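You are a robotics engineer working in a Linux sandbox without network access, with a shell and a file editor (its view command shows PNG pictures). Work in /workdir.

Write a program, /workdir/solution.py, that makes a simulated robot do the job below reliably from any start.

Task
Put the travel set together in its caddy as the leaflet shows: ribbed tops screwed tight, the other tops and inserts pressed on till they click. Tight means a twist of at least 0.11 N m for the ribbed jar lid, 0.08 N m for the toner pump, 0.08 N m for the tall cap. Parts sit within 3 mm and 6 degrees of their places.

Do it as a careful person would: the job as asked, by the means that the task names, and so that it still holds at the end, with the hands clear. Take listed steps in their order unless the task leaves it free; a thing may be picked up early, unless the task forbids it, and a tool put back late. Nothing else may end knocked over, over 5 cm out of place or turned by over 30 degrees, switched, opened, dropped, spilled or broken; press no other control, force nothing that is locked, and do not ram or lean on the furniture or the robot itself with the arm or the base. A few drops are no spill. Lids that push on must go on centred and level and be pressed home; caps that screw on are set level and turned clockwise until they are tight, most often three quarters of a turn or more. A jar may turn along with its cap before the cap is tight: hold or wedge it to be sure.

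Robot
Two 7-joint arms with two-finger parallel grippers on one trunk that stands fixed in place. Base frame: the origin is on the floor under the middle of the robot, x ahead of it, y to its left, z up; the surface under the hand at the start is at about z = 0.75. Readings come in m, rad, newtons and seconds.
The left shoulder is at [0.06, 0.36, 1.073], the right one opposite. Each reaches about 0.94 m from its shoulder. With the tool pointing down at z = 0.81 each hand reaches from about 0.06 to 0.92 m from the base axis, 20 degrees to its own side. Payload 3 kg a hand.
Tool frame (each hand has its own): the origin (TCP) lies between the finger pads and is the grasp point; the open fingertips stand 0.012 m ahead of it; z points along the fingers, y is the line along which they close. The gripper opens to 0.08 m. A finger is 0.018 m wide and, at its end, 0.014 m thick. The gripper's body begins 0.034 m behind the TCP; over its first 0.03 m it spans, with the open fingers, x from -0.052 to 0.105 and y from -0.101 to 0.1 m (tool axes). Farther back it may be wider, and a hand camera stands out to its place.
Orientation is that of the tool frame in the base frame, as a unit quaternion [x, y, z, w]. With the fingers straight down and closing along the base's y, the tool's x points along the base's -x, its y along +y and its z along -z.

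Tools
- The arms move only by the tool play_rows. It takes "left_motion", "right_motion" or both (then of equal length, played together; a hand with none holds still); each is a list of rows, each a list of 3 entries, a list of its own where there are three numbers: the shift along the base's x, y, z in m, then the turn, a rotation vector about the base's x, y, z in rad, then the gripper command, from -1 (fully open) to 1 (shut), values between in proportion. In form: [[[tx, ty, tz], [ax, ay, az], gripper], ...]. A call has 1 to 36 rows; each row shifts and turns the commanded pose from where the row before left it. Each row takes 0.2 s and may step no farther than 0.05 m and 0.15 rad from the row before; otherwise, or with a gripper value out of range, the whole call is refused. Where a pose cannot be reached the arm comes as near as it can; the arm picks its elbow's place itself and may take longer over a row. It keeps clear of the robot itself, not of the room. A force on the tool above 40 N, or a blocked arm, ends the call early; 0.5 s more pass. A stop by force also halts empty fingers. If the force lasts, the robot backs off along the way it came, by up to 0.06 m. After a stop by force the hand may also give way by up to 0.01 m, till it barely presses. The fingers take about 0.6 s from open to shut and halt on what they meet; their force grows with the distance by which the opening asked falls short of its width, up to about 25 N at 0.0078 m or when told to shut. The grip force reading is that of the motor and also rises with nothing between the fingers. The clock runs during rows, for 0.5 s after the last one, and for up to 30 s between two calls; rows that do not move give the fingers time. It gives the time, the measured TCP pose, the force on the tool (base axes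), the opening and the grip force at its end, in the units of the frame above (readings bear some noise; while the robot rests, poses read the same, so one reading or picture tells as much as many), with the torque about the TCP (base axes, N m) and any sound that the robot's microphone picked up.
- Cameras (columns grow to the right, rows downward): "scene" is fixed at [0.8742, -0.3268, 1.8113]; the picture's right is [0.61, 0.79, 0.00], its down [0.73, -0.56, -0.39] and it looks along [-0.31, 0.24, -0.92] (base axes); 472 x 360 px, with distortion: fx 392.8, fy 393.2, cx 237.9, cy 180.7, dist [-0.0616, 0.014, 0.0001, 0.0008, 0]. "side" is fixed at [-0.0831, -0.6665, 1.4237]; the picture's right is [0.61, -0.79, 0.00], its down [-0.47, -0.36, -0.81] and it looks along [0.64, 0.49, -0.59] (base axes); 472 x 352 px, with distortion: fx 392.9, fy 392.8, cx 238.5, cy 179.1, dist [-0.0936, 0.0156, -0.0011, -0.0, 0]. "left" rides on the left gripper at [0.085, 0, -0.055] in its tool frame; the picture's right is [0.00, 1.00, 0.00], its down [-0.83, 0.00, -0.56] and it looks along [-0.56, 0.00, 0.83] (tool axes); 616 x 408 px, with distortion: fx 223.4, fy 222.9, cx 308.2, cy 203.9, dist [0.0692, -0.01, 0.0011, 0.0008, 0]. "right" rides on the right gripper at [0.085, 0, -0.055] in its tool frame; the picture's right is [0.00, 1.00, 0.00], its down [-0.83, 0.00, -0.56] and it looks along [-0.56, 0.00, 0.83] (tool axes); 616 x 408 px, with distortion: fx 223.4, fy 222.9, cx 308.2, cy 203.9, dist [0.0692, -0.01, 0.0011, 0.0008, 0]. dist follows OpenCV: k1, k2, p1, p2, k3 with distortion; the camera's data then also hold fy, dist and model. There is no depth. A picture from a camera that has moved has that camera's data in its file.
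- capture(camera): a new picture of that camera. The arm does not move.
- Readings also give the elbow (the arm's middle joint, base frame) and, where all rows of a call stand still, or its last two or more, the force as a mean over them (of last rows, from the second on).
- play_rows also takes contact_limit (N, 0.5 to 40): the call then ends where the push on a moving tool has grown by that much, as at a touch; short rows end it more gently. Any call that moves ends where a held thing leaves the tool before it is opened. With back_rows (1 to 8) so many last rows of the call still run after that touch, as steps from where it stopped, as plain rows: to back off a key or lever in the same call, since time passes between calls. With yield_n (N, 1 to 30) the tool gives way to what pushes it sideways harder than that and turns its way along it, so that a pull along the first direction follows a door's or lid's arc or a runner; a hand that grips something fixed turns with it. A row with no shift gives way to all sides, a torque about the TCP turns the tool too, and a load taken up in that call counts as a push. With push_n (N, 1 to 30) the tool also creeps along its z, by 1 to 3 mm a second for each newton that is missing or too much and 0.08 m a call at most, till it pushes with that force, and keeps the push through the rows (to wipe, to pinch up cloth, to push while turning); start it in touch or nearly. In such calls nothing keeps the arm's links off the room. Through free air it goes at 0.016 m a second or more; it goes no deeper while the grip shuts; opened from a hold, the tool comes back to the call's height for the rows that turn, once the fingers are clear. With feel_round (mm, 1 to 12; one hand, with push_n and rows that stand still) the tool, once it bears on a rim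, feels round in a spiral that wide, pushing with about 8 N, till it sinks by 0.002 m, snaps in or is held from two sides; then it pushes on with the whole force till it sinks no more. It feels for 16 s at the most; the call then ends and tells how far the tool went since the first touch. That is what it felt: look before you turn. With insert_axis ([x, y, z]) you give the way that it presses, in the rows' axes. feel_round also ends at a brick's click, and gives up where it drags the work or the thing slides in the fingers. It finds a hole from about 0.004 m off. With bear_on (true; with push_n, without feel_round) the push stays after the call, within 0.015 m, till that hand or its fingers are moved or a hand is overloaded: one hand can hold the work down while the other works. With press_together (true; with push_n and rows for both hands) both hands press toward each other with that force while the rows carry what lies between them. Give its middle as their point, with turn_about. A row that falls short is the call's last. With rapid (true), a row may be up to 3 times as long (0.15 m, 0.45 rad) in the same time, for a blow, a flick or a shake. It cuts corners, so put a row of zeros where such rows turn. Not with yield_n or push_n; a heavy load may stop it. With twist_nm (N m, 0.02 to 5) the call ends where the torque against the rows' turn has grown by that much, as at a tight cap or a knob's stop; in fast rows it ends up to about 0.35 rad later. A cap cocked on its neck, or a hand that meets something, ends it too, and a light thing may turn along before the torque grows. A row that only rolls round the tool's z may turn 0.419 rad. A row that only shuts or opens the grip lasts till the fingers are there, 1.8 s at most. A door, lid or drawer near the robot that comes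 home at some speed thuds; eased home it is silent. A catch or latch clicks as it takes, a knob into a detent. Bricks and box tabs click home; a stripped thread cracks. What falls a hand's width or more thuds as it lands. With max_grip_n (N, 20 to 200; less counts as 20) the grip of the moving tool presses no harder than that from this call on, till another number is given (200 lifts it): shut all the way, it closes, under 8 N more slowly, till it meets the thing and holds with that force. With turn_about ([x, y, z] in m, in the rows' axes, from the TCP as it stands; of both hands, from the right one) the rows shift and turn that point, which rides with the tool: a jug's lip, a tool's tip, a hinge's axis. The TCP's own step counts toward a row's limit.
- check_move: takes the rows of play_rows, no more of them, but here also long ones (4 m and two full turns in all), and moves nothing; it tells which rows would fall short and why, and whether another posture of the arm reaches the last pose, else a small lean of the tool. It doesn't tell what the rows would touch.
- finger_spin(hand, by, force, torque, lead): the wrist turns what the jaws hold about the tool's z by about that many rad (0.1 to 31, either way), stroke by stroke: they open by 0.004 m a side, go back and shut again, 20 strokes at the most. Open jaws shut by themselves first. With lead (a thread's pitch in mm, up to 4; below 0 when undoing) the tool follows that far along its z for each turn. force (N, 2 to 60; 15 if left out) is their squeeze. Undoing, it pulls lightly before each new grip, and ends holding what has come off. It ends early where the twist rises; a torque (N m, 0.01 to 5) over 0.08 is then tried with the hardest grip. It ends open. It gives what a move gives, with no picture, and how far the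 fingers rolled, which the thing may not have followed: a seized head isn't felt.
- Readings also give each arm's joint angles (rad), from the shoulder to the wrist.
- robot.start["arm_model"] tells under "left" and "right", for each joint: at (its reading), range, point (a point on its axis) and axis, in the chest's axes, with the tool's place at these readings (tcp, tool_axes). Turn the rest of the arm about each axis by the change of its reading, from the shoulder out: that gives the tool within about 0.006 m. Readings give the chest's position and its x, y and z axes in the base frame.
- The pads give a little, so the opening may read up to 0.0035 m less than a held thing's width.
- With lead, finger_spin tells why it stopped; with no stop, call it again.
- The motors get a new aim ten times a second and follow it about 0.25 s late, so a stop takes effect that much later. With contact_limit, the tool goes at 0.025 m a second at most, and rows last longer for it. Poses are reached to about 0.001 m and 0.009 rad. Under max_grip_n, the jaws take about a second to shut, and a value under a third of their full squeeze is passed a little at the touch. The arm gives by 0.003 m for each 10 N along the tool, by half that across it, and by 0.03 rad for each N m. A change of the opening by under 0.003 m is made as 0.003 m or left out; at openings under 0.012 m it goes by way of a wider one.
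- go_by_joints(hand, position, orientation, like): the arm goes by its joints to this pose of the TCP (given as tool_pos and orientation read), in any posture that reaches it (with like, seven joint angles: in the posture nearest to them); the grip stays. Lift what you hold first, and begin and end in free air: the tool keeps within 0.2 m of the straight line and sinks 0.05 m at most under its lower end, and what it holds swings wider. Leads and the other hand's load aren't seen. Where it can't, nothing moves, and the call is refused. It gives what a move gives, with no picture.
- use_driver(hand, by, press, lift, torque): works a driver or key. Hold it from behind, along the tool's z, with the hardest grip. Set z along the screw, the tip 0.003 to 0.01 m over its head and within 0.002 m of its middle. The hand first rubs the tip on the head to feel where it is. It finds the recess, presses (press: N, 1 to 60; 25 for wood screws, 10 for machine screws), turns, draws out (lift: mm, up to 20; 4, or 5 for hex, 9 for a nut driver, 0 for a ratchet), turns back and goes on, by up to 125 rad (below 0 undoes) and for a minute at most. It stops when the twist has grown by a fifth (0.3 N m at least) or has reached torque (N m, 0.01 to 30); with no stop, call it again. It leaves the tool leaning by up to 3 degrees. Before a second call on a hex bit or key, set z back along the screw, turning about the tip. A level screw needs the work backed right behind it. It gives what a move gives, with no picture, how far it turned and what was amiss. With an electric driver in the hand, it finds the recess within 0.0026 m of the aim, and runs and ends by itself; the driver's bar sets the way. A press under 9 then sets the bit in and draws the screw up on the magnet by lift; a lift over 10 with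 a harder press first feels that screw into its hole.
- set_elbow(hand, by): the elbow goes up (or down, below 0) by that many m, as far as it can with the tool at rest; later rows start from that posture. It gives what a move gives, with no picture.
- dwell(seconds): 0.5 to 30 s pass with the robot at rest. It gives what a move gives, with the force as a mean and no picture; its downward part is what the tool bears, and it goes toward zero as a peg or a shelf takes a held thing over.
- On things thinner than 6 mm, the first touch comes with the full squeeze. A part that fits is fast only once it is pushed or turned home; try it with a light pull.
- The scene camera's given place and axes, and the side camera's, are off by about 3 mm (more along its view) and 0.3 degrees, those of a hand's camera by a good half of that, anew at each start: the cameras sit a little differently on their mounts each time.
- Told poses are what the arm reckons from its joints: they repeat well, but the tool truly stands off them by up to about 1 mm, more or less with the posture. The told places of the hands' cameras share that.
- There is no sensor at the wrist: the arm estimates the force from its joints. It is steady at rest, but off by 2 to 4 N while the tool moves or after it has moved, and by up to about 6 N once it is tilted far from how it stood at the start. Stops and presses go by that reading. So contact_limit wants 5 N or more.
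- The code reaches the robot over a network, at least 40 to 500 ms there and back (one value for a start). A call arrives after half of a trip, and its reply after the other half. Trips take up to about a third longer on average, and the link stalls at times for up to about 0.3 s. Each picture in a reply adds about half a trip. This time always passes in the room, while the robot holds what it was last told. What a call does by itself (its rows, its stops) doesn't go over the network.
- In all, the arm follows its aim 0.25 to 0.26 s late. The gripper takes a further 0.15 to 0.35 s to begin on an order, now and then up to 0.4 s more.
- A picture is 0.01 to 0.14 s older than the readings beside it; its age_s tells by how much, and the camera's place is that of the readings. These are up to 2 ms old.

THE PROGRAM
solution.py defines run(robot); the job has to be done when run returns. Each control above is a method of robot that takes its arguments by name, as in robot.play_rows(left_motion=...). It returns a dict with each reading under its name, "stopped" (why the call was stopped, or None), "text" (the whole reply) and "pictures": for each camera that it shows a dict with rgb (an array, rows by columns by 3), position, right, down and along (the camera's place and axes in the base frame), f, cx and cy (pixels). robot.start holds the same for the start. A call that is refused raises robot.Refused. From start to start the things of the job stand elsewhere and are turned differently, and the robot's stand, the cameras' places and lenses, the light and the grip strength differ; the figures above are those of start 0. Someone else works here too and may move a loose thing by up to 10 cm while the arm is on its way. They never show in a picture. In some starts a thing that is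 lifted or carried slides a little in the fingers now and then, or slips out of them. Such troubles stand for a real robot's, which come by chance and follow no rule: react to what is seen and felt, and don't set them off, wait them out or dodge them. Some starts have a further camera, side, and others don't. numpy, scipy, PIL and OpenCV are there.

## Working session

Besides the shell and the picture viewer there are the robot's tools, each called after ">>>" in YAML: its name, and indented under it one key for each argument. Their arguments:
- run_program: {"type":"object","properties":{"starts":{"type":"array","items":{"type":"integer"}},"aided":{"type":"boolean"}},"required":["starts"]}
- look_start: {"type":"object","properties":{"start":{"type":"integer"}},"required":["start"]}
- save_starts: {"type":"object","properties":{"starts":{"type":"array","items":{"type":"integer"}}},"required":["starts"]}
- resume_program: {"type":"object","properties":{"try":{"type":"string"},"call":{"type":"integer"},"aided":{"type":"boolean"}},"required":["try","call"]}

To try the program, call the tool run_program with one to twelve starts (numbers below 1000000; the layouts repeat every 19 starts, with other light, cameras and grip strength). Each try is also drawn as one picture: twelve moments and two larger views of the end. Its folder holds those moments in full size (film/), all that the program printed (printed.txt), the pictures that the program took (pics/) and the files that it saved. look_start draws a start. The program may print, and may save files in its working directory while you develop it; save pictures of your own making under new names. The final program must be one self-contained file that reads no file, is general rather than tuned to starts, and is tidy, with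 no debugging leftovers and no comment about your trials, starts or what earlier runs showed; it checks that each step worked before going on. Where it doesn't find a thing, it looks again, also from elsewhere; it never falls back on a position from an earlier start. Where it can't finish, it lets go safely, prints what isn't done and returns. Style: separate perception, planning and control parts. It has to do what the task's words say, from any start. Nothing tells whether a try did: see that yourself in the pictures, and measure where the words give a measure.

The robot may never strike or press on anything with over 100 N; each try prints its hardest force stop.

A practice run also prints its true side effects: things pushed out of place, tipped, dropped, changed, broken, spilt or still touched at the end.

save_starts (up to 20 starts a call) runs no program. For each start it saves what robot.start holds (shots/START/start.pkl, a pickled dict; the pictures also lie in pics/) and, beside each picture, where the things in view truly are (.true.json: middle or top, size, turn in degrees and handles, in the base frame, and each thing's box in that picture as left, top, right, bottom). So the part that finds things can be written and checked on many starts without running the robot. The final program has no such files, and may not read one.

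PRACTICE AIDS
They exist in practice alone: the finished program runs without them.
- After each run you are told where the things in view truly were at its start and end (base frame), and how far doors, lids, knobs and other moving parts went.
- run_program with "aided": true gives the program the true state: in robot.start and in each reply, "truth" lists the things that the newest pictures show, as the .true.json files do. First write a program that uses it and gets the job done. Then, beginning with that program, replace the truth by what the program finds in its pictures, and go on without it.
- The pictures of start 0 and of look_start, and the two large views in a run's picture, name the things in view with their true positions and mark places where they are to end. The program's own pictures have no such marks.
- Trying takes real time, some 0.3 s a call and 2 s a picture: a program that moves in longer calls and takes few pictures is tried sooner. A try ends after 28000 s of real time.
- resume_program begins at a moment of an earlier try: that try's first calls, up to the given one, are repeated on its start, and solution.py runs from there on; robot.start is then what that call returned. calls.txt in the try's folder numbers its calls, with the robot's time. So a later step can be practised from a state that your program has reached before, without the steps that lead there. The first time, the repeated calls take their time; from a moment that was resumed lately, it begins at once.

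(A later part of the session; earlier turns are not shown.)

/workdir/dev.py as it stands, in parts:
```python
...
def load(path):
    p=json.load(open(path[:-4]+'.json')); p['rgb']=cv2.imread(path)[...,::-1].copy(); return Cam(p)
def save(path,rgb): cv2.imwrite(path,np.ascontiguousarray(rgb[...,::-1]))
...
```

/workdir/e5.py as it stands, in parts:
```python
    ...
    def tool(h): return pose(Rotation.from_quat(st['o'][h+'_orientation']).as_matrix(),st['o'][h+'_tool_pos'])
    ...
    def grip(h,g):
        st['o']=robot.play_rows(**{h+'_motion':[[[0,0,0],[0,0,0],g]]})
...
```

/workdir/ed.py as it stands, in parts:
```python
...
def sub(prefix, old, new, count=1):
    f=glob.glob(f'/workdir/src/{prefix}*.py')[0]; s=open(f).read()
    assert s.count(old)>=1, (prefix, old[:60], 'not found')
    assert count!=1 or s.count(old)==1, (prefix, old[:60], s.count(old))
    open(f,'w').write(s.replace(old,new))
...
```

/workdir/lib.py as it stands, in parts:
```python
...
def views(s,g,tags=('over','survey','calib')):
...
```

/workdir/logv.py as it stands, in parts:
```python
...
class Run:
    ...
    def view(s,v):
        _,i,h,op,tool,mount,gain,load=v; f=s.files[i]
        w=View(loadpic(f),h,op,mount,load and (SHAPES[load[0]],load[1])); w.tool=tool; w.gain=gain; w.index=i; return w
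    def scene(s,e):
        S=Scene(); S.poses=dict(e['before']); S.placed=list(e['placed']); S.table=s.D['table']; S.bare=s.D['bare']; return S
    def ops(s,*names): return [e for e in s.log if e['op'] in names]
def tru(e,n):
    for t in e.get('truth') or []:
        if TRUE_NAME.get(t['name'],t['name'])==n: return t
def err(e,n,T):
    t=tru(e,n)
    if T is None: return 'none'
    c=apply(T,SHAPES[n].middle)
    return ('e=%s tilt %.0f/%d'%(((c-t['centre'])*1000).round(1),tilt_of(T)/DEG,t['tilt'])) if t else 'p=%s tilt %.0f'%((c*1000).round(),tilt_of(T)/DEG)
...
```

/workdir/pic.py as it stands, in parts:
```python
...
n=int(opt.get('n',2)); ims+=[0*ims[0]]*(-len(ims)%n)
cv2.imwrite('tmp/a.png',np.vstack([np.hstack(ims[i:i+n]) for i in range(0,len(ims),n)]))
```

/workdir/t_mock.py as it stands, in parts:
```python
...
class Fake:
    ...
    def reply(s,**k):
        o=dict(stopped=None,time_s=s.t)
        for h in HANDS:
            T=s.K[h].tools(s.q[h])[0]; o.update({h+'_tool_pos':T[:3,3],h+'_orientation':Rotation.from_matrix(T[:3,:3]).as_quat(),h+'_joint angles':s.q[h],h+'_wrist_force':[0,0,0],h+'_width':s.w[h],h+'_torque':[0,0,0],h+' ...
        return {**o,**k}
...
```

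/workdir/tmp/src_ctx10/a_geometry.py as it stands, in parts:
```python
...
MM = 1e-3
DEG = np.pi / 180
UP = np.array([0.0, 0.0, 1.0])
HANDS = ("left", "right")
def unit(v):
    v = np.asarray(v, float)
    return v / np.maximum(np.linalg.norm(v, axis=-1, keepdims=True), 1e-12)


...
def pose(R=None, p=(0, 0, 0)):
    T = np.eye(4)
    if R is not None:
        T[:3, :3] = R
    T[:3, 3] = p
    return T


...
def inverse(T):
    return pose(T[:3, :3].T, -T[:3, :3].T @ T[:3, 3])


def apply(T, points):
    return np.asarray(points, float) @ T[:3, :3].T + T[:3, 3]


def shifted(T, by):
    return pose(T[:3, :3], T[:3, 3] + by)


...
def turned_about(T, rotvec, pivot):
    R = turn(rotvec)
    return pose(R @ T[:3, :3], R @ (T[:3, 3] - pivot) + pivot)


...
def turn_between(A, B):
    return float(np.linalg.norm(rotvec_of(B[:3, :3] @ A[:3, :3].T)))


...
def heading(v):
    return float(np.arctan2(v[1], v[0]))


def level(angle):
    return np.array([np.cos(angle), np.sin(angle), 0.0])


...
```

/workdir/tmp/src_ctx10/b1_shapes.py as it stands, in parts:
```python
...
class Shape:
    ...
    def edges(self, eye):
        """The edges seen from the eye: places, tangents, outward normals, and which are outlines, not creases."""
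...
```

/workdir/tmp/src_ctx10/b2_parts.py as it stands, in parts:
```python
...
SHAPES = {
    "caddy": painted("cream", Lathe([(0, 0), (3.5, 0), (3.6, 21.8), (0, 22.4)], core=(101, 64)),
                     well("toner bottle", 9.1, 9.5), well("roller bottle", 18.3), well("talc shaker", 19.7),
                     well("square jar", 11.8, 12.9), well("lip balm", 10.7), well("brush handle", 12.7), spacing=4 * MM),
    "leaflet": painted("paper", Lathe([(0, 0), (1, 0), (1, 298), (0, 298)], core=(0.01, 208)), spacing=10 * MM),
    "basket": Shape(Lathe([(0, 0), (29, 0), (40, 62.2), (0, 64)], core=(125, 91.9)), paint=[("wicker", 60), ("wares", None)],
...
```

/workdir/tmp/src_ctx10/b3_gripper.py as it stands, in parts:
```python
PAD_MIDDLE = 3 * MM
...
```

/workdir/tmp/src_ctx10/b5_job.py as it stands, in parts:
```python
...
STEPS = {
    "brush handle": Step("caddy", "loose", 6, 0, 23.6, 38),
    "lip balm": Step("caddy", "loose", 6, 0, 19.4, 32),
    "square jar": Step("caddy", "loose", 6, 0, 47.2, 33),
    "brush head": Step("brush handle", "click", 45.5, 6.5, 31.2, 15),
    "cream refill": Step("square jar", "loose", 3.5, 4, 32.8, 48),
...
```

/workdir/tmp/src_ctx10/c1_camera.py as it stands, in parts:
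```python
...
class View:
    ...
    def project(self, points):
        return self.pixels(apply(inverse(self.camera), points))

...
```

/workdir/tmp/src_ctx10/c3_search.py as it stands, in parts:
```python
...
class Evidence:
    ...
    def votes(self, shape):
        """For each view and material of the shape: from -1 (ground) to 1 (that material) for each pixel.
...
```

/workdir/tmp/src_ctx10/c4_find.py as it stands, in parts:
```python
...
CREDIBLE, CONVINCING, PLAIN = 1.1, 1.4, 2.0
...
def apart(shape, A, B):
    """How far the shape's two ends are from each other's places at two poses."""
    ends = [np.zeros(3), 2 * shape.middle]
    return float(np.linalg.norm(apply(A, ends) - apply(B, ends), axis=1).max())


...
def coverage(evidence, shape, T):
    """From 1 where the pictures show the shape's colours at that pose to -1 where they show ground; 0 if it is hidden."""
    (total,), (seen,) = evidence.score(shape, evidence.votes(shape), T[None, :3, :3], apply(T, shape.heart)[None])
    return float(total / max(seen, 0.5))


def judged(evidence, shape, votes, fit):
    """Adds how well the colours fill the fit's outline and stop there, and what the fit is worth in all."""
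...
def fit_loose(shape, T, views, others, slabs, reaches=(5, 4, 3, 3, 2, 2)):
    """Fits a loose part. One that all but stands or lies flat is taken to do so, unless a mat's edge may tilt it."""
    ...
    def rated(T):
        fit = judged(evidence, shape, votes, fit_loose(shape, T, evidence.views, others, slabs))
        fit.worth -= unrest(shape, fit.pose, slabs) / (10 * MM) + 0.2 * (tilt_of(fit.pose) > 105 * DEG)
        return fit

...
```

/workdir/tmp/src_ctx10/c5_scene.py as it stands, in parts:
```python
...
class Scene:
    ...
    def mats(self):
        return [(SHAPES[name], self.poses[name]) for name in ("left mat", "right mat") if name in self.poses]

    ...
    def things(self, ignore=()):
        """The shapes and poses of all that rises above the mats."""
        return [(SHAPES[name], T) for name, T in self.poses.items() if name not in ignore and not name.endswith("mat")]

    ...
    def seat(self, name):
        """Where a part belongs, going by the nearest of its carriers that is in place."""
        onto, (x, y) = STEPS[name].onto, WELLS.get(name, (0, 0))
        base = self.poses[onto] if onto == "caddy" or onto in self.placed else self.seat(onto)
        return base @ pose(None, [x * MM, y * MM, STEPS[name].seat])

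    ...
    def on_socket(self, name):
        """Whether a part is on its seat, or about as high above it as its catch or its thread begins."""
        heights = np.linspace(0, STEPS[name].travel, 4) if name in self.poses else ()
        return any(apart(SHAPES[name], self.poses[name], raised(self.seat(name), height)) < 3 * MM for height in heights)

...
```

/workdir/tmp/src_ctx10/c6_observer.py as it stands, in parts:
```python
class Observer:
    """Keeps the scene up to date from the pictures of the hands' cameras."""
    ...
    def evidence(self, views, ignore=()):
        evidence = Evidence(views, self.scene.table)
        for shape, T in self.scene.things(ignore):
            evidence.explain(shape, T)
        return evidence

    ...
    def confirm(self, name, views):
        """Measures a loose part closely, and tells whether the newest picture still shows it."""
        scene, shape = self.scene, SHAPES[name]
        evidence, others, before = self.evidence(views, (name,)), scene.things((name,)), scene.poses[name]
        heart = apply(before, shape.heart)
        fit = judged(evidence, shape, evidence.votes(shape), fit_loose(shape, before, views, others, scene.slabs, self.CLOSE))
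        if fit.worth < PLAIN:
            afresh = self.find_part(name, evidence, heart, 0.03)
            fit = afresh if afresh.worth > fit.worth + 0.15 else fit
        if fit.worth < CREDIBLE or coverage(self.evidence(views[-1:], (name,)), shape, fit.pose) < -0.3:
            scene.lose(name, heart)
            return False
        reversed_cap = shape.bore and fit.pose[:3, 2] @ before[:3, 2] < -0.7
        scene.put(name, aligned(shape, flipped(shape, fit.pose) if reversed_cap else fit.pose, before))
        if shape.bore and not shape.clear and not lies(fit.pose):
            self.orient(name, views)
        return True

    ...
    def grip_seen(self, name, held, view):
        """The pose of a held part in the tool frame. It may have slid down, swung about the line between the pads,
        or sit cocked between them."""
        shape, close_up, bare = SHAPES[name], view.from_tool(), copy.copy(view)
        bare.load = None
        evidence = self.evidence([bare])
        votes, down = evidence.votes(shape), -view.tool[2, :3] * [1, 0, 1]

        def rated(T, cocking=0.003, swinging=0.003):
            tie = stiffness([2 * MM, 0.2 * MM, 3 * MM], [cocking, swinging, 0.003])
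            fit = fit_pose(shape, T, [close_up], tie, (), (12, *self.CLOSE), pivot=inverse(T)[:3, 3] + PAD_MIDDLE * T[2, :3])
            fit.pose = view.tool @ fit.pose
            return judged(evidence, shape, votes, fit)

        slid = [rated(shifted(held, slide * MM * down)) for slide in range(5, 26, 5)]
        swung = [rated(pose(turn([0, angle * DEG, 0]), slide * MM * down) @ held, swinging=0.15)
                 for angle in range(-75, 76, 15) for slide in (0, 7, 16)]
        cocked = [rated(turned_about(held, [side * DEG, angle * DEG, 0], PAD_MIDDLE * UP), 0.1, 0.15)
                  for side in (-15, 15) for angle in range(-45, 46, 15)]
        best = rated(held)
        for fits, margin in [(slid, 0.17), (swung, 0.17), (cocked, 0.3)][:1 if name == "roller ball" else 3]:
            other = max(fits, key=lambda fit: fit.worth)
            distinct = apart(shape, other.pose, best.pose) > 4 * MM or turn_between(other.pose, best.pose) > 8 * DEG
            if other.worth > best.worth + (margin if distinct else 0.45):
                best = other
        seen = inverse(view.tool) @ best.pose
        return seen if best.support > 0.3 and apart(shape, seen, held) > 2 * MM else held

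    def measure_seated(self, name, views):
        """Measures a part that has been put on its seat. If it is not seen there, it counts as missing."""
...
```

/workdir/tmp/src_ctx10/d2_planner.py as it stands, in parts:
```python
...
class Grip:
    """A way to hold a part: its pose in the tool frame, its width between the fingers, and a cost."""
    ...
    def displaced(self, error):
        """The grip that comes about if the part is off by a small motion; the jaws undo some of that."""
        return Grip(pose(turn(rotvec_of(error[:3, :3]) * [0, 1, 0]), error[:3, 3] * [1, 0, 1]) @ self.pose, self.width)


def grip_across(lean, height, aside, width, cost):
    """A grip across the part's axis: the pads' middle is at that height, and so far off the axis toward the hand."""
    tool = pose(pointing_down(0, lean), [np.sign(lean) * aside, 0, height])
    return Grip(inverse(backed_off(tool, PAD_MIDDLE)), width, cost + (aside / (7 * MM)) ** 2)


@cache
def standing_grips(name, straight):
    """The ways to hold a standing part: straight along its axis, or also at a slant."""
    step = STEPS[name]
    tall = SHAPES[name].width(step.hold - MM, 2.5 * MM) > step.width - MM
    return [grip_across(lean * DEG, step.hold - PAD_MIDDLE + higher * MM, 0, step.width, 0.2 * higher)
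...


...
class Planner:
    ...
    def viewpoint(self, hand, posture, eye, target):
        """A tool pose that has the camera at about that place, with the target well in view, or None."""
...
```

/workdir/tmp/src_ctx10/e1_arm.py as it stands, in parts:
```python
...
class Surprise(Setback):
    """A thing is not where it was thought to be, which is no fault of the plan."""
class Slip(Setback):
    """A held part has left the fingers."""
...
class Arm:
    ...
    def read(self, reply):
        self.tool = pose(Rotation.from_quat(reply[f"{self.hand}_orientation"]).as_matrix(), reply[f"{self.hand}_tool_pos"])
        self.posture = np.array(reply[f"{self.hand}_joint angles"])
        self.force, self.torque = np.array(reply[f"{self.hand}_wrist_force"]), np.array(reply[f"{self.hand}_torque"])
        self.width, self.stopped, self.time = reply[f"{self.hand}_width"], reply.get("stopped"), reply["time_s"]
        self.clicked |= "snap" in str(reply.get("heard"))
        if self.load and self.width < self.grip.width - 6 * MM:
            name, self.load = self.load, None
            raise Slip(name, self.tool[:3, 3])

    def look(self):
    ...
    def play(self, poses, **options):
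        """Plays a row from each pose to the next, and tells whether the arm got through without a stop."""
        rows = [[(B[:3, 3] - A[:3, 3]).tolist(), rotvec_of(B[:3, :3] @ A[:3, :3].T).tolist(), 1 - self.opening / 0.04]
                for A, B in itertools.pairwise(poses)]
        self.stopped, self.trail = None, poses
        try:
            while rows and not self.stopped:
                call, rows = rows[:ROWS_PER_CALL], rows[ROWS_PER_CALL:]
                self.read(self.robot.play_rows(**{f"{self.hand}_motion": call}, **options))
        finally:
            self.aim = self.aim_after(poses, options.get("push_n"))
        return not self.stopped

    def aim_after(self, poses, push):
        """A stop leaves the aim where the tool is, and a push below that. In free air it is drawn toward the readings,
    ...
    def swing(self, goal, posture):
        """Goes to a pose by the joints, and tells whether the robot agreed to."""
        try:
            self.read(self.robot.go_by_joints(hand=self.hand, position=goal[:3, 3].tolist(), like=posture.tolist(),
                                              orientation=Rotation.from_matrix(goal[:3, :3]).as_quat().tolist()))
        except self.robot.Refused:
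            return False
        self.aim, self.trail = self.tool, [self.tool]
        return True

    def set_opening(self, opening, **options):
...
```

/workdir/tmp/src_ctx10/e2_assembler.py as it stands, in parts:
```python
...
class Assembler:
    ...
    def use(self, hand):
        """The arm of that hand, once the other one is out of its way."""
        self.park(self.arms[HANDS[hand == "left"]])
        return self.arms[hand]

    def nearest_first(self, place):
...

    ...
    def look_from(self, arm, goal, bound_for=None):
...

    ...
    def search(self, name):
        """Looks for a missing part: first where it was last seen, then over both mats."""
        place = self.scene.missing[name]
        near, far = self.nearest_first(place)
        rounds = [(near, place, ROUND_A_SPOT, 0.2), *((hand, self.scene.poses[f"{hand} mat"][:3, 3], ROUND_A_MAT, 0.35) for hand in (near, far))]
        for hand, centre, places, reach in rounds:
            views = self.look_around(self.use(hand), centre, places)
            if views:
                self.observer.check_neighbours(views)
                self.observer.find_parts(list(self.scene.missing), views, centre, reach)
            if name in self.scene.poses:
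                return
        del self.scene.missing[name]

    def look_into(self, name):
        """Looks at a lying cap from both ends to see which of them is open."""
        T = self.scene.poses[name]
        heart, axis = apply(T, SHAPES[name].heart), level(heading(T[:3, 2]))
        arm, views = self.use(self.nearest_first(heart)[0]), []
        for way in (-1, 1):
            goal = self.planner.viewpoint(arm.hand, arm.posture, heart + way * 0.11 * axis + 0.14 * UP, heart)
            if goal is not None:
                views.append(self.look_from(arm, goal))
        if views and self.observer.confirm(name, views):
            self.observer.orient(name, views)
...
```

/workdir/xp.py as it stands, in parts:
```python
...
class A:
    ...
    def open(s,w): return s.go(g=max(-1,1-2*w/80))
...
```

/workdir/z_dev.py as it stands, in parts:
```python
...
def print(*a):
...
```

```bash
cd /workdir; cat > t_slips.py <<'EOF'
from logv import *
for d in sorted(glob.glob('runs/0[23]*_start*')):
    try: D=pickle.load(open(d+'/log.pkl','rb'))
    except Exception: continue
    L=D['log']; calls=[e for e in L if e['op']=='call' and e.get('reply') and e['name']!='capture']
    for h in HANDS:
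        prev=None
        for e,nx in zip(calls,calls[1:]):
            k=e['k']; o=e['reply']
            if h+'_motion' not in k and k.get('hand')!=h: continue
            g=k[h+'_motion'][-1][2] if h+'_motion' in k else (prev[1] if prev else 0)
            w=o[h+'_width']
            if prev and prev[1]==1 and g==1 and prev[0]>0.003 and w<prev[0]-0.0012:
                print(d[5:],e['call'],h,'%.1f -> %.1f -> %.1f'%(prev[0]*1e3,w*1e3,nx['reply'][h+'_width']*1e3),'g%.0f'%o[h+'_grasp_force'],(o['stopped'] or '')[:70],o.get('heard',''),'z%.0f'%(o[h+'_tool_pos'][2]*1e3))
            prev=(w,g)
EOF
python t_slips.py
```

```text
029_start13 186 left 37.0 -> 0.0 -> 46.2 g30 stopped in row 7 (left hand): the held thing left the tool; the comman  z853
029_start13 51 right 47.4 -> 0.0 -> 56.2 g28 stopped in row 11 (right hand): the held thing left the tool; the comm  z840
031_start3 239 left 35.7 -> 0.0 -> 0.0 g33 stopped in row 5 (left hand): the held thing left the tool; the comman  z897
031_start7 37 right 23.2 -> 0.0 -> 0.0 g22 stopped in row 4 (right hand): the held thing left the tool; the comma  z846
033_start13 115 right 18.6 -> 0.0 -> 0.0 g31 stopped in row 5 (right hand): the held thing left the tool; the comma  z840
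033_start13 148 right 47.4 -> 0.0 -> 0.0 g28 stopped in row 13 (right hand): the held thing left the tool; the comm  z840
033_start3 218 right 37.5 -> 0.0 -> 0.0 g29 stopped in row 6 (right hand): the held thing left the tool; the comma  z852
033_start3 1088 right 25.7 -> 0.0 -> 0.0 g32 stopped in row 4 (right hand): the held thing left the tool; the comma thud z930
033_start39 444 right 34.3 -> 0.0 -> 0.0 g23 stopped in row 8 (right hand): the held thing left the tool; the comma thud z906
034_start13 131 right 47.4 -> 3.2 -> 0.0 g0 stopped in row 14 (right hand): the held thing left the tool; the comm  z842
034_start13 132 right 3.2 -> 0.0 -> 0.0 g27   z1100
034_start3 259 left 34.0 -> 26.5 -> 26.5 g41   z854
034_start40 107 right 31.0 -> 0.0 -> 0.0 g34 stopped in row 2 (right hand): the held thing left the tool; the comma  z824
034_start54 222 right 37.4 -> 0.0 -> 0.0 g26 stopped in row 8 (right hand): the held thing left the tool; the comma  z853
034_start54 289 right 30.6 -> 17.0 -> 0.0 g0 stopped in row 2 (right hand): the held thing left the tool; the comma  z796
034_start54 290 right 17.0 -> 0.0 -> 0.0 g28   z935
```

```bash
cd /workdir; python summ.py 34 | cut -c1-1200
```

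```text
== 34_13 grip 40: 27 plan brush handle: talc shaker floor w38 | 41 plan brush handle:  shove w51 | 50 search ('brush handle',) | 59 found brush handle e=[ 0.5  0.2 -0. ] tilt 90/90 | 59 plan brush handle:  floor w54 | 73 plan brush handle:  floor w23 | 131 STOP stopped in row 14 (right hand): the held thing left the tool; the comm | 131 Setback: the square jar slipped out of the fingers. | 131 search ('square jar',) | 138 found square jar e=[-0.1 -0.3  0.5] tilt 0/0 | 157 plan brush head:  floor w31 | 207 plan wide cover:  floor w32 | screw lid True 465/450 z800 | 353 t652 grip_seen toner bottle d=[-0.  -0.2 19.8] rot 0.1 | 398 plan toner pump:  floor w27 | 412 plan toner pump:  stand w27 | 423 t779 grip_seen toner pump d=[ 2.4 -0.1  2.3] rot 0.1 | screw pump True 575/541 z815 | screw cap True 565/450 z831
== 34_3 grip 44: 87 Setback: the brush head is not quite where it seemed to be. | 111 t228 confirm cream refill False: e=[-76.4  40.9   0.2] tilt 0/0 -> none | 111 Setback: the cream refill has been moved. | 111 search ('cream refill',) | 118 found cream refill e=[-0.8 -0.3  0.3] tilt 0/0 | 185 feel jar lid short 0.8 x3 | screw lid True 465/450 z800 | 259 Setback: the roller bottle slipped out of the fingers. | 259 search ('roller bottle',) | 266 found roller bottle none | 276 found roller bottle none | 287 found roller bottle none | 292 heard thud | 316 found roller bottle none | 316 found sifter p=[ 573. -411.  763.] tilt 0 | talc cap p=[ 495. -432.  766.] tilt 0 | roller ball e=[ 0.  -1.2 -0.2] tilt 0/0 | tall cap e=[ 0.4 -1.1 -0.3] tilt 0/0 | 316 search ('roller bottle',) | 323 found roller bottle none | 333 found roller bottle none | 344 found roller bottle none | 381 plan toner pump:  stand w27 | screw pump True 555/542 z815 | 482 plan narrow cover:  floor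 w26 | 496 plan narrow cover:  floor w26 | 528 feel narrow cover short -1.0 x3 | 535 search ('roller bottle',) | 542 found roller bottle none | 552 found roller bottle none | 563 found roller bottle none | 589 found roller b
== 34_40 grip 45: 93 t157 grip_seen brush head d=[-0.3 -0.   2.5] rot 0.0 | 107 STOP stopped in row 2 (right hand): the held thing left the tool; the comma | 107 Setback: the cream refill slipped out of the fingers. | 107 search ('cream refill',) | 114 found cream refill e=[ 0.6 -0.2  0.5] tilt 0/0 | screw lid True 475/449 z800 | 314 plan toner pump:  stand w27 | screw pump True 535/524 z815 | screw cap True 565/450 z831
== 34_44 grip 37: 65 plan square jar: toner bottle floor w35 | screw lid True 465/449 z800 | 214 plan talc shaker:  floor w38 | 321 plan toner pump:  stand w27 | REFUSED go_by_joints | 354 feel toner pump short -0.4 x3 | screw pump True 625/541 z815 | 412 feel talc cap short -0.0 x3 | 441 t825 confirm pump button True: e=[-0.2 -0.   1.9] tilt 8/0 -> e=[-0.1  0.7  2.2] tilt 1/0 | 468 feel tall cap short -0.9 x3 | screw cap True 595/451 z831 | 497 plan narrow cover:  floor w26 | 506 t948 grip_seen narrow cover d=[ 1.9  0.  -2.1] rot 0.0 | 512 plan narrow cover:  floor w26 | 539 t1000 grip_seen narrow cover d=[ 1.5  0.  -1.6] rot 0.0 | 540 feel narrow cover short 0.3 x3
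== 34_46 grip 35: 105 t218 confirm cream refill False: e=[11.  42.8  0.8] tilt 0/0 -> none | 105 Setback: the cream refill has been moved. | 105 search ('cream refill',) | 112 found cream refill e=[-0.5  0.6  0.7] tilt 0/0 | screw lid True 465/450 z800 | 297 plan toner pump:  floor w27 | 313 plan toner pump:  stand w27 | screw pump True 575/540 z815 | screw cap True 685/450 z831 | 491 plan narrow cover:  floor w26 | 496 t978 confirm narrow cover True: e=[ 0.3 -0.3  0. ] tilt 90/89 -> e=[-0.3 -0.4  2.6] tilt 89/89 | 523 click narrow cover True x7
== 34_48 grip 30: 112 feel cream refill short -1.9 x1 | screw lid True 465/450 z800 | 282 plan toner pump:  floor w27 | 296 plan toner pump:  stand w27 | screw pump True 625/540 z815 | 417 feel pump button short -0.1 x3 | screw cap True 835/451 z831 | 486 feel narrow cover short -0.8 x5 | 491 click narrow cover True x7
== 34_49 grip 29: 27 plan brush handle:  floor w23 | 148 plan balm cap:  floor w20 | 155 plan balm cap:  floor w20 | screw lid True 475/450 z800 | 318 plan toner pump:  stand w27 | screw pump True 565/540 z815 | screw cap True 680/450 z831 | 501 click narrow cover True x7
== 34_50 grip 41: screw lid True 475/450 z800 | 225 plan roller bottle:  floor w34 | 230 Setback: the roller bottle is not quite where it seemed to be. | 230 plan roller bottle:  floor w34 | 245 plan roller bottle:  floor w34 | 335 plan toner pump:  floor w27 | 349 plan toner pump:  floor w27 | 364 plan toner pump:  stand w27 | screw pump True 645/541 z815 | screw cap True 565/450 z831 | 546 click narrow cover True x7
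== 34_53 grip 42: 59 feel lip balm short 0.1 x3 | 148 t263 confirm balm cap False: e=[-88.7  18.4   0.6] tilt 0/0 -> none | 148 Setback: the balm cap has been moved. | 148 search ('balm cap',) | 154 found balm cap e=[-0.3 -0.2  0.6] tilt 0/0 | screw lid True 465/450 z800 | 318 plan toner pump:  floor w27 | 334 plan toner pump:  neck w27 | 357 t619 confirm toner pump False: e=[ 0.6  0.2 -0.2] tilt 0/0 -> none | 357 Setback: the toner pump has been moved. | 357 search ('toner pump',) | 363 found toner pump none | 373 found toner pump none | 386 found toner pump none | 415 found toner pump none | pump button e=[0.3 0.1 0.5] tilt 0/0 | narrow cover e=[-0.1  0.1  0.1] tilt 17/16 | 415 found talc cap p=[ 649. -423.  767.] tilt 0 | roller ball e=[ 0.5 -0.4 -0.3] tilt 0/0 | tall cap e=[ 0.5 -0.7  0.3] tilt 0/0 | 415 search ('toner pump',) | 422 found toner pump none | 432 found toner pump none | 443 found toner pump none | 455 feel talc cap short -0.1 x3 | 492 feel tall cap short 0.2 x3 | screw cap True 555/450 z831 | 522 search ('toner pump',) | 529 found toner pump none | 539 found toner pump none | 552 found toner pump none | 580 found toner pump none | pump button e=[0.5 0.5 0.4] tilt 
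== 34_54 grip 38: 39 feel brush handle short 1.8 x3 | 77 t161 grip_seen square jar d=[0.1 0.  6.3] rot 0.1 | 138 plan balm cap:  floor w20 | 143 plan balm cap:  floor w20 | screw lid True 465/451 z800 | 222 STOP stopped in row 8 (right hand): the held thing left the tool; the comma | 222 Setback: the talc shaker slipped out of the fingers. | 222 search ('talc shaker',) | 228 found talc shaker e=[-0.3 -0.8 -0.1] tilt 0/0 | 275 t565 grip_seen toner bottle d=[ 0.7  0.2 19.9] rot 0.1 | 289 STOP stopped in row 2 (right hand): the held thing left the tool; the comma | 289 Setback: the sifter slipped out of the fingers. | 289 search ('sifter',) | 295 found sifter p=[ 588. -280.  763.] tilt 0 | 331 plan toner pump:  stand w27 | screw pump True 625/540 z815 | screw cap True 555/452 z831
== 34_55 grip 32: 39 feel brush handle short 0.6 x3 | 46 plan lip balm:  floor w19 | 60 plan lip balm:  floor w19 | 173 plan balm cap:  floor w20 | 178 plan balm cap:  floor w20 | screw lid True 465/450 z800 | 316 plan sifter:  floor w32 | 368 plan toner pump:  stand w27 | screw pump True 615/539 z815 | screw cap True 595/450 z831 | 537 t991 confirm narrow cover True: e=[-0.9 -0.3  0.4] tilt 15/14 -> e=[-1.9 -1.3  2.7] tilt 14/14 | 545 feel narrow cover short 2.1 x13
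== 34_56 grip 24: 75 feel square jar short 0.4 x3 | screw lid True 615/450 z800 | 229 feel talc shaker short 0.0 x3 | 306 t559 grip_seen ball holder d=[-2.   0.   0.4] rot 0.0 | 312 plan toner pump:  stand w27 | screw pump True 635/540 z815 | screw cap True 595/451 z831
```

```bash
cd /workdir; cat > t_conf.py <<'EOF'
from logv import *
for d in sorted(glob.glob('runs/03[1-4]_start*')):
    r=str(int(d[5:8]))+'_'+d.split('start')[1]
    try: R=Run(r)
    except Exception as x: continue
    for e in R.ops('confirm'):
        name=e['args'][0]
        if e.get('result') and not (name=='toner pump' and R.scene(e).on_socket(name)): continue
        S=R.scene(e); O=Observer(S); views=[R.view(v) for v in e['args'][1]]
        shape=SHAPES[name]; ev=O.evidence(views,(name,)); before=S.poses[name]
        fit=judged(ev,shape,ev.votes(shape),fit_loose(shape,before,views,S.things((name,)),S.slabs,O.CLOSE))
        print(r,e['call'],name,e.get('result'),'worth %.2f fill %.2f sup %.2f n %d'%(fit.worth,fit.fill,fit.support,fit.points),err(e,name,fit.pose),'moved %.1f'%(apart(shape,fit.pose,before)*1e3),'cov %.2f'%coverage(O.evidence(views[-1:],(name,)),shape,fit.pose),flush=True)
EOF
timeout 500 python t_conf.py
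```

```text
31_11 97 brush head False worth -0.08 fill -0.46 sup 0.25 n 236 p=[ 597. -433.  768.] tilt 0 moved 1.3 cov -1.00
31_7 510 narrow cover False worth -0.60 fill -0.96 sup 0.20 n 134 e=[-78.   -9.4   4.3] tilt 17/0 moved 1.2 cov -0.97
33_3 403 talc shaker False worth 0.39 fill -0.14 sup 0.35 n 349 e=[-65.  -38.7   0.2] tilt 90/90 moved 1.4 cov -0.99
33_3 592 toner pump False worth -0.83 fill -1.00 sup 0.03 n 254 e=[  73.8 -143.8   31.5] tilt 0/88 moved 0.8 cov -1.00
33_3 665 toner pump False worth -0.83 fill -1.00 sup 0.03 n 252 e=[ -28.3 -134.6   31.5] tilt 0/90 moved 1.4 cov -1.00
33_3 770 toner pump False worth -0.83 fill -1.00 sup 0.03 n 252 e=[ 36.2 -57.3  31.5] tilt 0/90 moved 0.5 cov -1.00
33_3 844 toner pump False worth -0.79 fill -0.97 sup 0.04 n 253 e=[  6.5 -91.3  31.4] tilt 0/88 moved 1.6 cov -0.94
33_44 31 brush handle False worth 1.09 fill 0.22 sup 0.62 n 211 e=[-0.1  0.2 -0. ] tilt 0/0 moved 0.7 cov 0.01
33_52 162 jar lid False worth 0.59 fill -0.01 sup 0.41 n 191 e=[-19.9 -87.7   0.6] tilt 0/0 moved 1.9 cov -1.00
33_53 327 toner pump True worth 1.13 fill 0.03 sup 0.73 n 216 e=[ 0.2  0.2 -0. ] tilt 0/0 moved 0.8 cov 0.06
33_53 503 toner bottle False worth -0.36 fill -0.46 sup 0.03 n 274 e=[ 321.1 -189.9   20. ] tilt 34/90 moved 2.2 cov -0.50
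33_53 515 toner bottle False worth -0.45 fill -0.89 sup 0.16 n 344 e=[ 132.6 -310.9   38.8] tilt 15/90 moved 4.9 cov -0.91
33_53 566 toner bottle False worth 0.98 fill 0.54 sup 0.39 n 335 e=[ 0.6 -0.3  0.1] tilt 0/0 moved 1.5 cov 0.67
33_53 581 toner bottle False worth 1.03 fill 0.52 sup 0.43 n 334 e=[ 0.7 -0.4  0. ] tilt 0/0 moved 0.4 cov 0.63
33_53 594 toner bottle False worth 1.03 fill 0.54 sup 0.42 n 334 e=[ 1.  -0.3  0.2] tilt 0/0 moved 0.8 cov 0.65
33_53 607 toner bottle False worth 1.02 fill 0.52 sup 0.42 n 335 e=[ 0.7 -0.4  0.1] tilt 0/0 moved 0.6 cov 0.63
33_53 620 toner bottle False worth 0.96 fill 0.56 sup 0.36 n 336 e=[ 1.2 -0.3 -0.1] tilt 0/0 moved 0.9 cov 0.67
33_53 635 toner bottle False worth 1.04 fill 0.55 sup 0.42 n 334 e=[ 0.7 -0.4  0.2] tilt 0/0 moved 0.7 cov 0.66
33_53 648 toner bottle False worth 0.98 fill 0.52 sup 0.39 n 334 e=[ 0.9 -0.1  0. ] tilt 0/0 moved 0.6 cov 0.67
33_53 661 toner bottle False worth 0.99 fill 0.53 sup 0.40 n 334 e=[ 0.6 -0.4  0.1] tilt 0/0 moved 0.6 cov 0.65
33_53 674 toner bottle False worth 0.98 fill 0.51 sup 0.40 n 334 e=[ 1.6  0.  -0.2] tilt 0/0 moved 1.0 cov 0.65
33_53 687 toner bottle False worth 0.99 fill 0.54 sup 0.39 n 334 e=[ 1.1 -0.1  0.1] tilt 0/0 moved 0.7 cov 0.65
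33_53 702 toner bottle False worth 1.02 fill 0.53 sup 0.42 n 335 e=[ 0.7 -0.5 -0. ] tilt 0/0 moved 0.5 cov 0.65
33_53 715 toner bottle False worth 1.02 fill 0.53 sup 0.41 n 334 e=[ 0.5 -0.3  0.2] tilt 0/0 moved 0.4 cov 0.66
33_53 728 toner bottle False worth 0.96 fill 0.53 sup 0.38 n 335 e=[ 1.3 -0.1 -0.2] tilt 0/0 moved 1.0 cov 0.65
33_53 741 toner bottle False worth 1.02 fill 0.54 sup 0.41 n 334 e=[ 1.  -0.1 -0. ] tilt 0/0 moved 0.3 cov 0.65
33_53 754 toner bottle False worth 1.02 fill 0.54 sup 0.42 n 334 e=[ 0.4 -0.3  0.1] tilt 0/0 moved 0.5 cov 0.65
33_53 769 toner bottle False worth 1.00 fill 0.55 sup 0.40 n 336 e=[ 0.8 -0.1  0.1] tilt 0/0 moved 0.5 cov 0.65
33_53 782 toner bottle False worth 1.03 fill 0.54 sup 0.42 n 334 e=[0.8 0.1 0.2] tilt 0/0 moved 0.5 cov 0.63
33_53 795 toner bottle False worth 1.04 fill 0.53 sup 0.43 n 334 e=[ 0.8 -0.3  0.3] tilt 0/0 moved 0.7 cov 0.64
33_53 808 toner bottle False worth 1.01 fill 0.55 sup 0.41 n 334 e=[ 0.9 -0.1  0.1] tilt 0/0 moved 0.6 cov 0.64
33_53 821 toner bottle False worth 0.97 fill 0.50 sup 0.40 n 335 e=[ 0.6 -0.3  0.1] tilt 0/0 moved 0.4 cov 0.65
33_53 836 toner bottle False worth 1.02 fill 0.53 sup 0.42 n 335 e=[ 0.8 -0.2  0.2] tilt 0/0 moved 0.5 cov 0.66
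33_53 849 toner bottle False worth 0.95 fill 0.55 sup 0.36 n 335 e=[ 1.3  0.3 -0.2] tilt 0/0 moved 0.7 cov 0.66
33_53 862 toner bottle False worth 0.98 fill 0.51 sup 0.40 n 334 e=[ 0.8 -0.4  0.2] tilt 0/0 moved 0.8 cov 0.62
33_53 875 toner bottle False worth 1.03 fill 0.56 sup 0.41 n 335 e=[ 1.1 -0.1 -0.1] tilt 0/0 moved 0.5 cov 0.65
33_53 888 toner bottle False worth 1.02 fill 0.54 sup 0.41 n 335 e=[ 0.6 -0.1  0.1] tilt 0/0 moved 0.3 cov 0.66
34_3 111 cream refill False worth -0.71 fill -1.00 sup 0.07 n 182 e=[-76.6  41.5   0.4] tilt 0/0 moved 0.7 cov -1.00
34_3 699 roller bottle False worth 0.20 fill -0.99 sup 0.48 n 85 e=[  341.6 -1324.7   789.9] tilt 39/90 moved 2.0 cov -0.15
34_46 105 cream refill False worth 0.48 fill -0.21 sup 0.43 n 179 e=[11.2 41.6  0.2] tilt 0/0 moved 1.4 cov -1.00
34_53 148 balm cap False worth 0.59 fill -0.15 sup 0.48 n 137 e=[-88.8  18.    0.6] tilt 0/0 moved 0.4 cov -1.00
34_53 357 toner pump False worth 1.03 fill -0.01 sup 0.70 n 218 e=[ 0.6 -0.3 -0.1] tilt 0/0 moved 0.5 cov -0.02
```

```bash
cd /workdir; cat ed.py; cat > tmp/p11.py <<'EOF'
from ed import *
sub('e1', '''        self.width, self.stopped, self.time = reply[f"{self.hand}_width"], reply.get("stopped"), reply["time_s"]
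        self.clicked |= "snap" in str(reply.get("heard"))
        if self.load and self.width < self.grip.width - 6 * MM:
            name, self.load = self.load, None
            raise Slip(name, self.tool[:3, 3])
''', '''        self.width, self.squeeze = reply[f"{self.hand}_width"], reply[f"{self.hand}_grasp_force"]
        self.stopped, self.time = reply.get("stopped"), reply["time_s"]
        self.clicked |= "snap" in str(reply.get("heard"))

    def check_load(self):
        """Fingers that have closed further have lost their load, or hold it where it is narrower."""
        name = self.load
        if name and self.width < self.grip.width - 4 * MM:
            if self.width < 2 * MM or self.squeeze < 10:
                self.load = None
                raise Slip(name, self.tool[:3, 3])
            self.grip = self.grip.narrowed(SHAPES[name], unit(-self.tool[2, :3] * [1, 0, 1]), self.width)
            raise Surprise(f"the {name} has slid in the fingers")
''')
sub('e1', '''            self.aim = self.aim_after(poses, options.get("push_n"))
        return not self.stopped''', '''            self.aim = self.aim_after(poses, options.get("push_n"))
        self.check_load()
        return not self.stopped''')
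sub('e1', '''        self.aim, self.trail = self.tool, [self.tool]
        return True''', '''        self.aim, self.trail = self.tool, [self.tool]
        self.check_load()
        return True''')
sub('d2', '''error[:3, 3] * [1, 0, 1]) @ self.pose, self.width)
''', '''error[:3, 3] * [1, 0, 1]) @ self.pose, self.width)

    def narrowed(self, shape, down, width):
        """The grip after the part has slid down until only that width of it is left between the pads."""
        for slide in np.arange(0, 0.03, MM):
            x, y, z = np.abs(apply(self.pose, shape.cloud) + slide * down - PAD_MIDDLE * UP).T
            if 2 * y[(x < 7 * MM) & (z < 7 * MM)].max(initial=0) < width + 3 * MM:
                break
        return Grip(shifted(self.pose, slide * down), width)
''')
sub('c6', '''        if fit.worth < CREDIBLE or coverage(self.evidence(views[-1:], (name,)), shape, fit.pose) < -0.3:
''', '''        covered = coverage(self.evidence(views[-1:], (name,)), shape, fit.pose)
        unmoved = apart(shape, fit.pose, before) < 3 * MM and fit.support + 0.5 * covered > 0.55
        if covered < -0.3 or not (unmoved or fit.worth > CREDIBLE):
''')
sub('e2', '''        """Looks for a missing part: first where it was last seen, then over both mats."""''',
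'''        """Looks for a missing part: first where it was last seen, then over both mats, at last on its own seat."""''')
sub('e2', '''        del self.scene.missing[name]

    def look_into(self, name):
        """Looks at a lying cap from both ends to see which of them is open."""
        T = self.scene.poses[name]
        heart, axis = apply(T, SHAPES[name].heart), level(heading(T[:3, 2]))
        arm, views = self.use(self.nearest_first(heart)[0]), []
        for way in (-1, 1):
            goal = self.planner.viewpoint(arm.hand, arm.posture, heart + way * 0.11 * axis + 0.14 * UP, heart)
            if goal is not None:
                views.append(self.look_from(arm, goal))
        if views and''', '''        if STEPS[name].onto in self.scene.placed:
            views = self.look_closely(apply(self.scene.seat(name), SHAPES[name].heart), 0.06 * level(np.pi / 2))
            if views:
                self.observer.measure_seated(name, views)
        self.scene.missing.pop(name, None)

    def look_closely(self, target, offset):
        """Pictures of a target from two places, which lie by that offset to either side of it."""
        arm, views = self.use(self.nearest_first(target)[0]), []
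        for way in (-1, 1):
            goal = self.planner.viewpoint(arm.hand, arm.posture, target + way * offset + 0.14 * UP, target)
            if goal is not None:
                views.append(self.look_from(arm, goal))
        return views

    def look_into(self, name):
        """Looks at a lying cap from both ends to see which of them is open."""
        T = self.scene.poses[name]
        views = self.look_closely(apply(T, SHAPES[name].heart), 0.11 * level(heading(T[:3, 2])))
        if views and''')
EOF
python -c "exec(open('tmp/p11.py').read())" && cat > t_neck.py <<'EOF'
from logv import *
R=Run('34_3')
name='roller bottle'
e=[e for e in R.ops('find_parts') if e['call']==287][0]
S=R.scene(e); O=Observer(S)
g=standing_grips(name,True)[0]
for v in e['args'][1][:3]:
    w=R.view(v); g2=g.narrowed(SHAPES[name],unit(-w.tool[2,:3]*[1,0,1]) if 0 else UP,0.0265)
    w.load=(SHAPES[name],g2.pose)
    T=O.grip_seen(name,g2.pose,w); print((g2.pose-g.pose)[:3,3]*1e3,(T-g.pose)[:3,3]*1e3,turn_between(T,g.pose)/DEG)
for n,wd in (('talc shaker',30.6),('brush handle',5),('toner pump',21.6),('toner pump',4.4),('square jar',39),('lip balm',13.4),('brush head',24.2),('toner bottle',18.2)):
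    g=standing_grips(n,True)[0]; print(n,wd,(g.narrowed(SHAPES[n],UP,wd*MM).pose-g.pose)[:3,3]*1e3)
EOF
python t_neck.py; grep -n "width\|grasp_force" t_mock.py | head -20
```

```text
import glob
def sub(prefix, old, new, count=1):
    f=glob.glob(f'/workdir/src/{prefix}*.py')[0]; s=open(f).read()
    assert s.count(old)>=1, (prefix, old[:60], 'not found')
    assert count!=1 or s.count(old)==1, (prefix, old[:60], s.count(old))
    open(f,'w').write(s.replace(old,new))
def between(prefix, first, nxt, new):
    """replaces from the text first up to (not including) the text nxt"""
    f=glob.glob(f'/workdir/src/{prefix}*.py')[0]; s=open(f).read()
    i=s.index(first); j=s.index(nxt,i+len(first)) if nxt else len(s)
    open(f,'w').write(s[:i]+new+s[j:])
[ 0.  0. 21.] [-3.94  0.03 34.47] 0.008649979680904222
[ 0.  0. 21.] [-16.71   0.    40.14] 0.00597351718262399
[ 0.  0. 21.] [-13.49   0.1   40.13] 0.026069068152626215
talc shaker 30.6 [ 0.  0. 20.]
brush handle 5 [ 0.  0. 18.]
toner pump 21.6 [ 0.  0. 10.]
toner pump 4.4 [ 0.  0. 15.]
square jar 39 [0. 0. 9.]
lip balm 13.4 [ 0.  0. 11.]
brush head 24.2 [0. 0. 4.]
toner bottle 18.2 [ 0.  0. 22.]
19:            T=s.K[h].tools(s.q[h])[0]; o.update({h+'_tool_pos':T[:3,3],h+'_orientation':Rotation.from_matrix(T[:3,:3]).as_quat(),h+'_joint angles':s.q[h],h+'_wrist_force':[0,0,0],h+'_width':s.w[h],h+'_torque':[0,0,0],h+'_grasp_force':25})
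44:    def held(a,name,grip): R.held[a.hand]=grip.width; return hold(a,name,grip)
54:        now.update(p=p,a=tilt_of(S.poses[p.name]),start=S.poses[p.name][:3,3],room=J.planner.room(p.tool[None],hull(p.grip.width+FINGER_PLAY,standoff(p.name)),(p.name,))[0],t=R.t); return pick(p)
57:        if goals.kind!='seat': out.append('%s:%s %.0f>%.0f%s w%.0f %.0fcm'%(p.name,p.hand[0],now['a']/DEG,tilt_of(S.poses[p.name])/DEG,goals.kind[0],p.grip.width*1000,100*np.linalg.norm(S.poses[p.name][:3,3]-now['start'])))
```

```bash
cd /workdir; cat > t_neck.py <<'EOF'
from logv import *
R=Run('34_3')
name='roller bottle'
e=[e for e in R.ops('find_parts') if e['call']==287][0]
S=R.scene(e); O=Observer(S); shape=SHAPES[name]
g=standing_grips(name,True)[0]
print('grip',g.pose.round(3))
ims=[]
for v in e['args'][1][:4]:
    w=R.view(v); g2=g.narrowed(shape,UP,0.0265)
    c=[c for c in R.log if c['op']=='call' and c['call']==w.index][0]
    t=tru(c,name) or tru(c.get('reply') or {},name)
    print(w.index, t and (apply(inverse(w.tool),np.array(t['centre']))*1e3).round(1), t and t['tilt'], (apply(g2.pose,shape.middle)*1e3).round(1))
    w.load=(shape,g2.pose)
    T=O.grip_seen(name,g2.pose,w)
    im=cv2.resize(w.rgb,None,fx=3,fy=3,interpolation=cv2.INTER_CUBIC)
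    for P,col in ((g2.pose,(0,255,0)),(T,(255,0,255))):
        W=w.tool@P; pl=shape.edges(apply(inverse(W),w.eye))[0]
        for u in w.project(apply(W,pl)): cv2.circle(im,tuple(int(a) for a in u*3+1),1,col,-1)
    ims.append(im[450:1050,700:1150])
from PIL import Image
Image.fromarray(np.hstack(ims)).save('tmp/a.png')
EOF
python t_neck.py
```

```text
grip [[-1.    0.    0.    0.  ]
 [ 0.    1.    0.    0.  ]
 [ 0.    0.   -1.    0.04]
 [ 0.    0.    0.    1.  ]]
279 [ 0.   2.9 39.8] 12 [ 0.   0.  33.7]
281 [-0.1  3.3 41. ] 41 [ 0.   0.  33.7]
283 [-0.5  3.6 40.3] 31 [ 0.   0.  33.7]
285 [-0.   3.  40.7] 12 [ 0.   0.  33.7]
```

View /workdir/tmp/a.png

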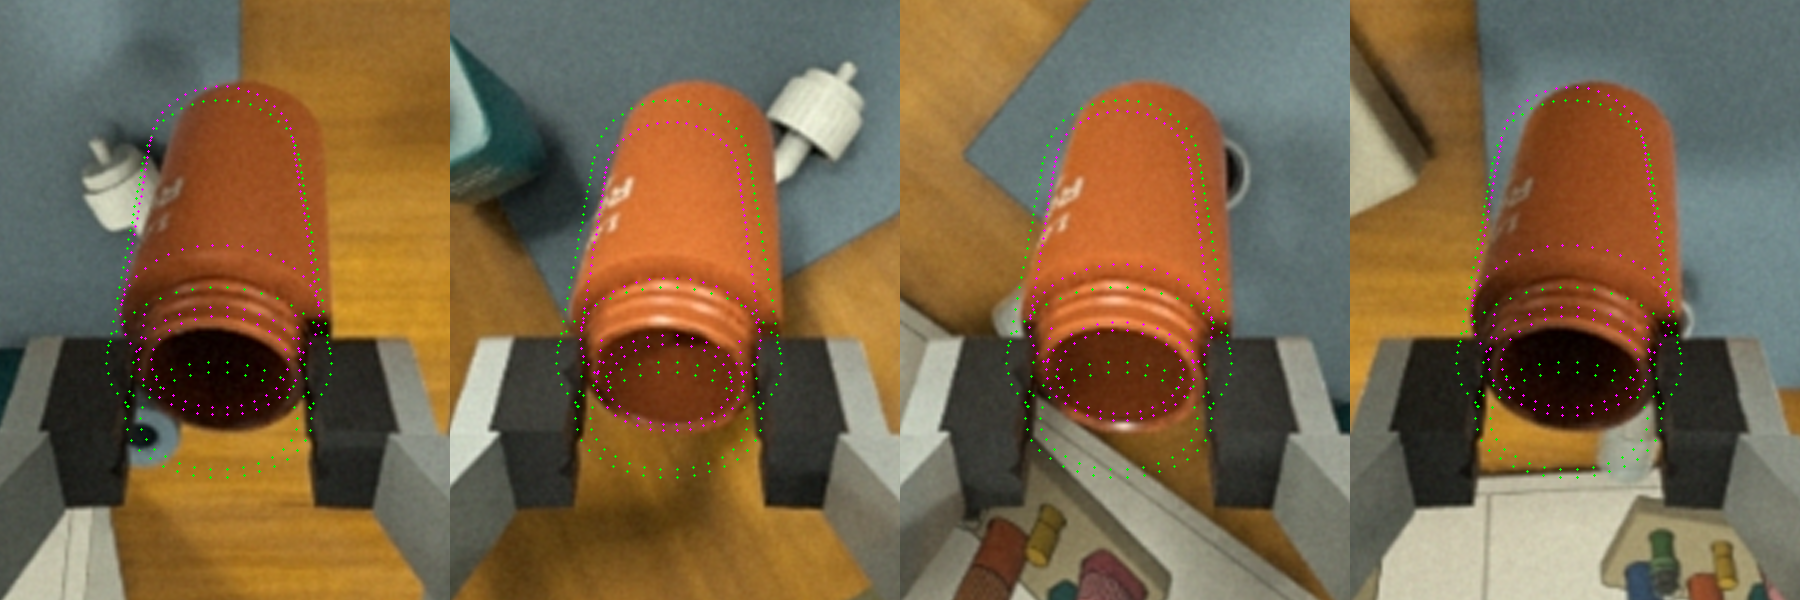

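```bash
cd /workdir; cat t_slide.py; cat > t_gs.py <<'EOF'
from logv import *
# replays grip_seen on recorded runs; prints changes and errors against truth
import multiprocessing as mp
def one(r):
    R=Run(r); out=[]
    for e in R.ops('grip_seen'):
        if 'error' in e: continue
        name,held,v=e['args']; w=R.view(v); S=R.scene(e); O=Observer(S)
        T=O.grip_seen(name,held,w)
        if apart(SHAPES[name],T,e['result'])>0.0007:
            out.append('%s %d %s old d=%s rot %.0f %s | new d=%s rot %.0f %s'%(r,e['call'],name,((e['result']-held)[:3,3]*1e3).round(1),turn_between(e['result'],held)/DEG,err(e,name,w.tool@e['result']),((T-held)[:3,3]*1e3).round(1),turn_between(T,held)/DEG,err(e,name,w.tool@T)))
    return r,len(R.ops('grip_seen')),out
rs=[str(int(d[5:8]))+'_'+d.split('start')[1] for d in sorted(glob.glob('runs/%s_start*'%sys.argv[1]))]
with mp.Pool(2) as p:
    for r,n,out in p.imap(one,rs): print(r,n,*out,sep='\n   ' if out else ' ',flush=True)
EOF
python - <<'EOF'
from ed import *
sub('d2','(x < 7 * MM) & (z < 7 * MM)','(x < 7 * MM) & (z < 9 * MM)')
sub('c6','''        cocked = [rated(turned_about(held, [side * DEG, angle * DEG, 0], PAD_MIDDLE * UP), 0.1, 0.15)
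                  for side in (-15, 15) for angle in range(-45, 46, 15)]
''','''        cocked = [rated(shifted(turned_about(held, [side * DEG, angle * DEG, 0], PAD_MIDDLE * UP), slide * MM * down), 0.1, 0.15)
                  for side, angle, slide in [*itertools.product((-15, 15), range(-45, 46, 15), [0]),
                                             *itertools.product((-7, 7), [0], (0, 7, 16))]]
''')
EOF
python t_neck.py; timeout 570 python t_gs.py 034
```

```text
"""true pose of the held part in the tool frame against the believed one, at each grip_seen"""
from logv import *
rows=[]
for d in sorted(glob.glob('runs/0[23]*_start*/log.pkl')):
    n=int(d.split('/')[1][:3])
    if n<int(sys.argv[1]): continue
    r='%d_%s'%(n,d.split('/')[1].split('start')[1]); R=Run(r)
    for e in R.ops('grip_seen'):
        name,held,v=e['args']; t=tru(e,name); v=v[-1] if isinstance(v,list) else v
        if not t or e.get('result') is None: continue
        tool=v[4]; c=apply(inverse(tool),t['centre']); b0=apply(held,SHAPES[name].middle); b1=apply(e['result'],SHAPES[name].middle)
        tl=[tilt_of(tool@H)/DEG for H in (held,e['result'])]
        if max(np.linalg.norm(c-b0),np.linalg.norm(c-b1))>0.0025 or (name!='roller ball' and abs(tl[1]-t['tilt'])>4):
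            print(r,e['call'],name,'before',((c-b0)*1000).round(1),'after',((c-b1)*1000).round(1),'tilt %.0f>%.0f true %d'%(*tl,t['tilt']),'w%.1f/%.1f'%(v[3]*1000,STEPS[name].width*1000))
grip [[-1.    0.    0.    0.  ]
 [ 0.    1.    0.    0.  ]
 [ 0.    0.   -1.    0.04]
 [ 0.    0.    0.    1.  ]]
279 [ 0.   2.9 39.8] 12 [ 0.   0.  35.7]
281 [-0.1  3.3 41. ] 41 [ 0.   0.  35.7]
283 [-0.5  3.6 40.3] 31 [ 0.   0.  35.7]
285 [-0.   3.  40.7] 12 [ 0.   0.  35.7]
34_13 26
34_3 18
34_40 20
34_44 24
34_46 22
34_48 21
34_49 22
34_50 24
34_53 18
34_54 21
34_55 24
34_56 20
```

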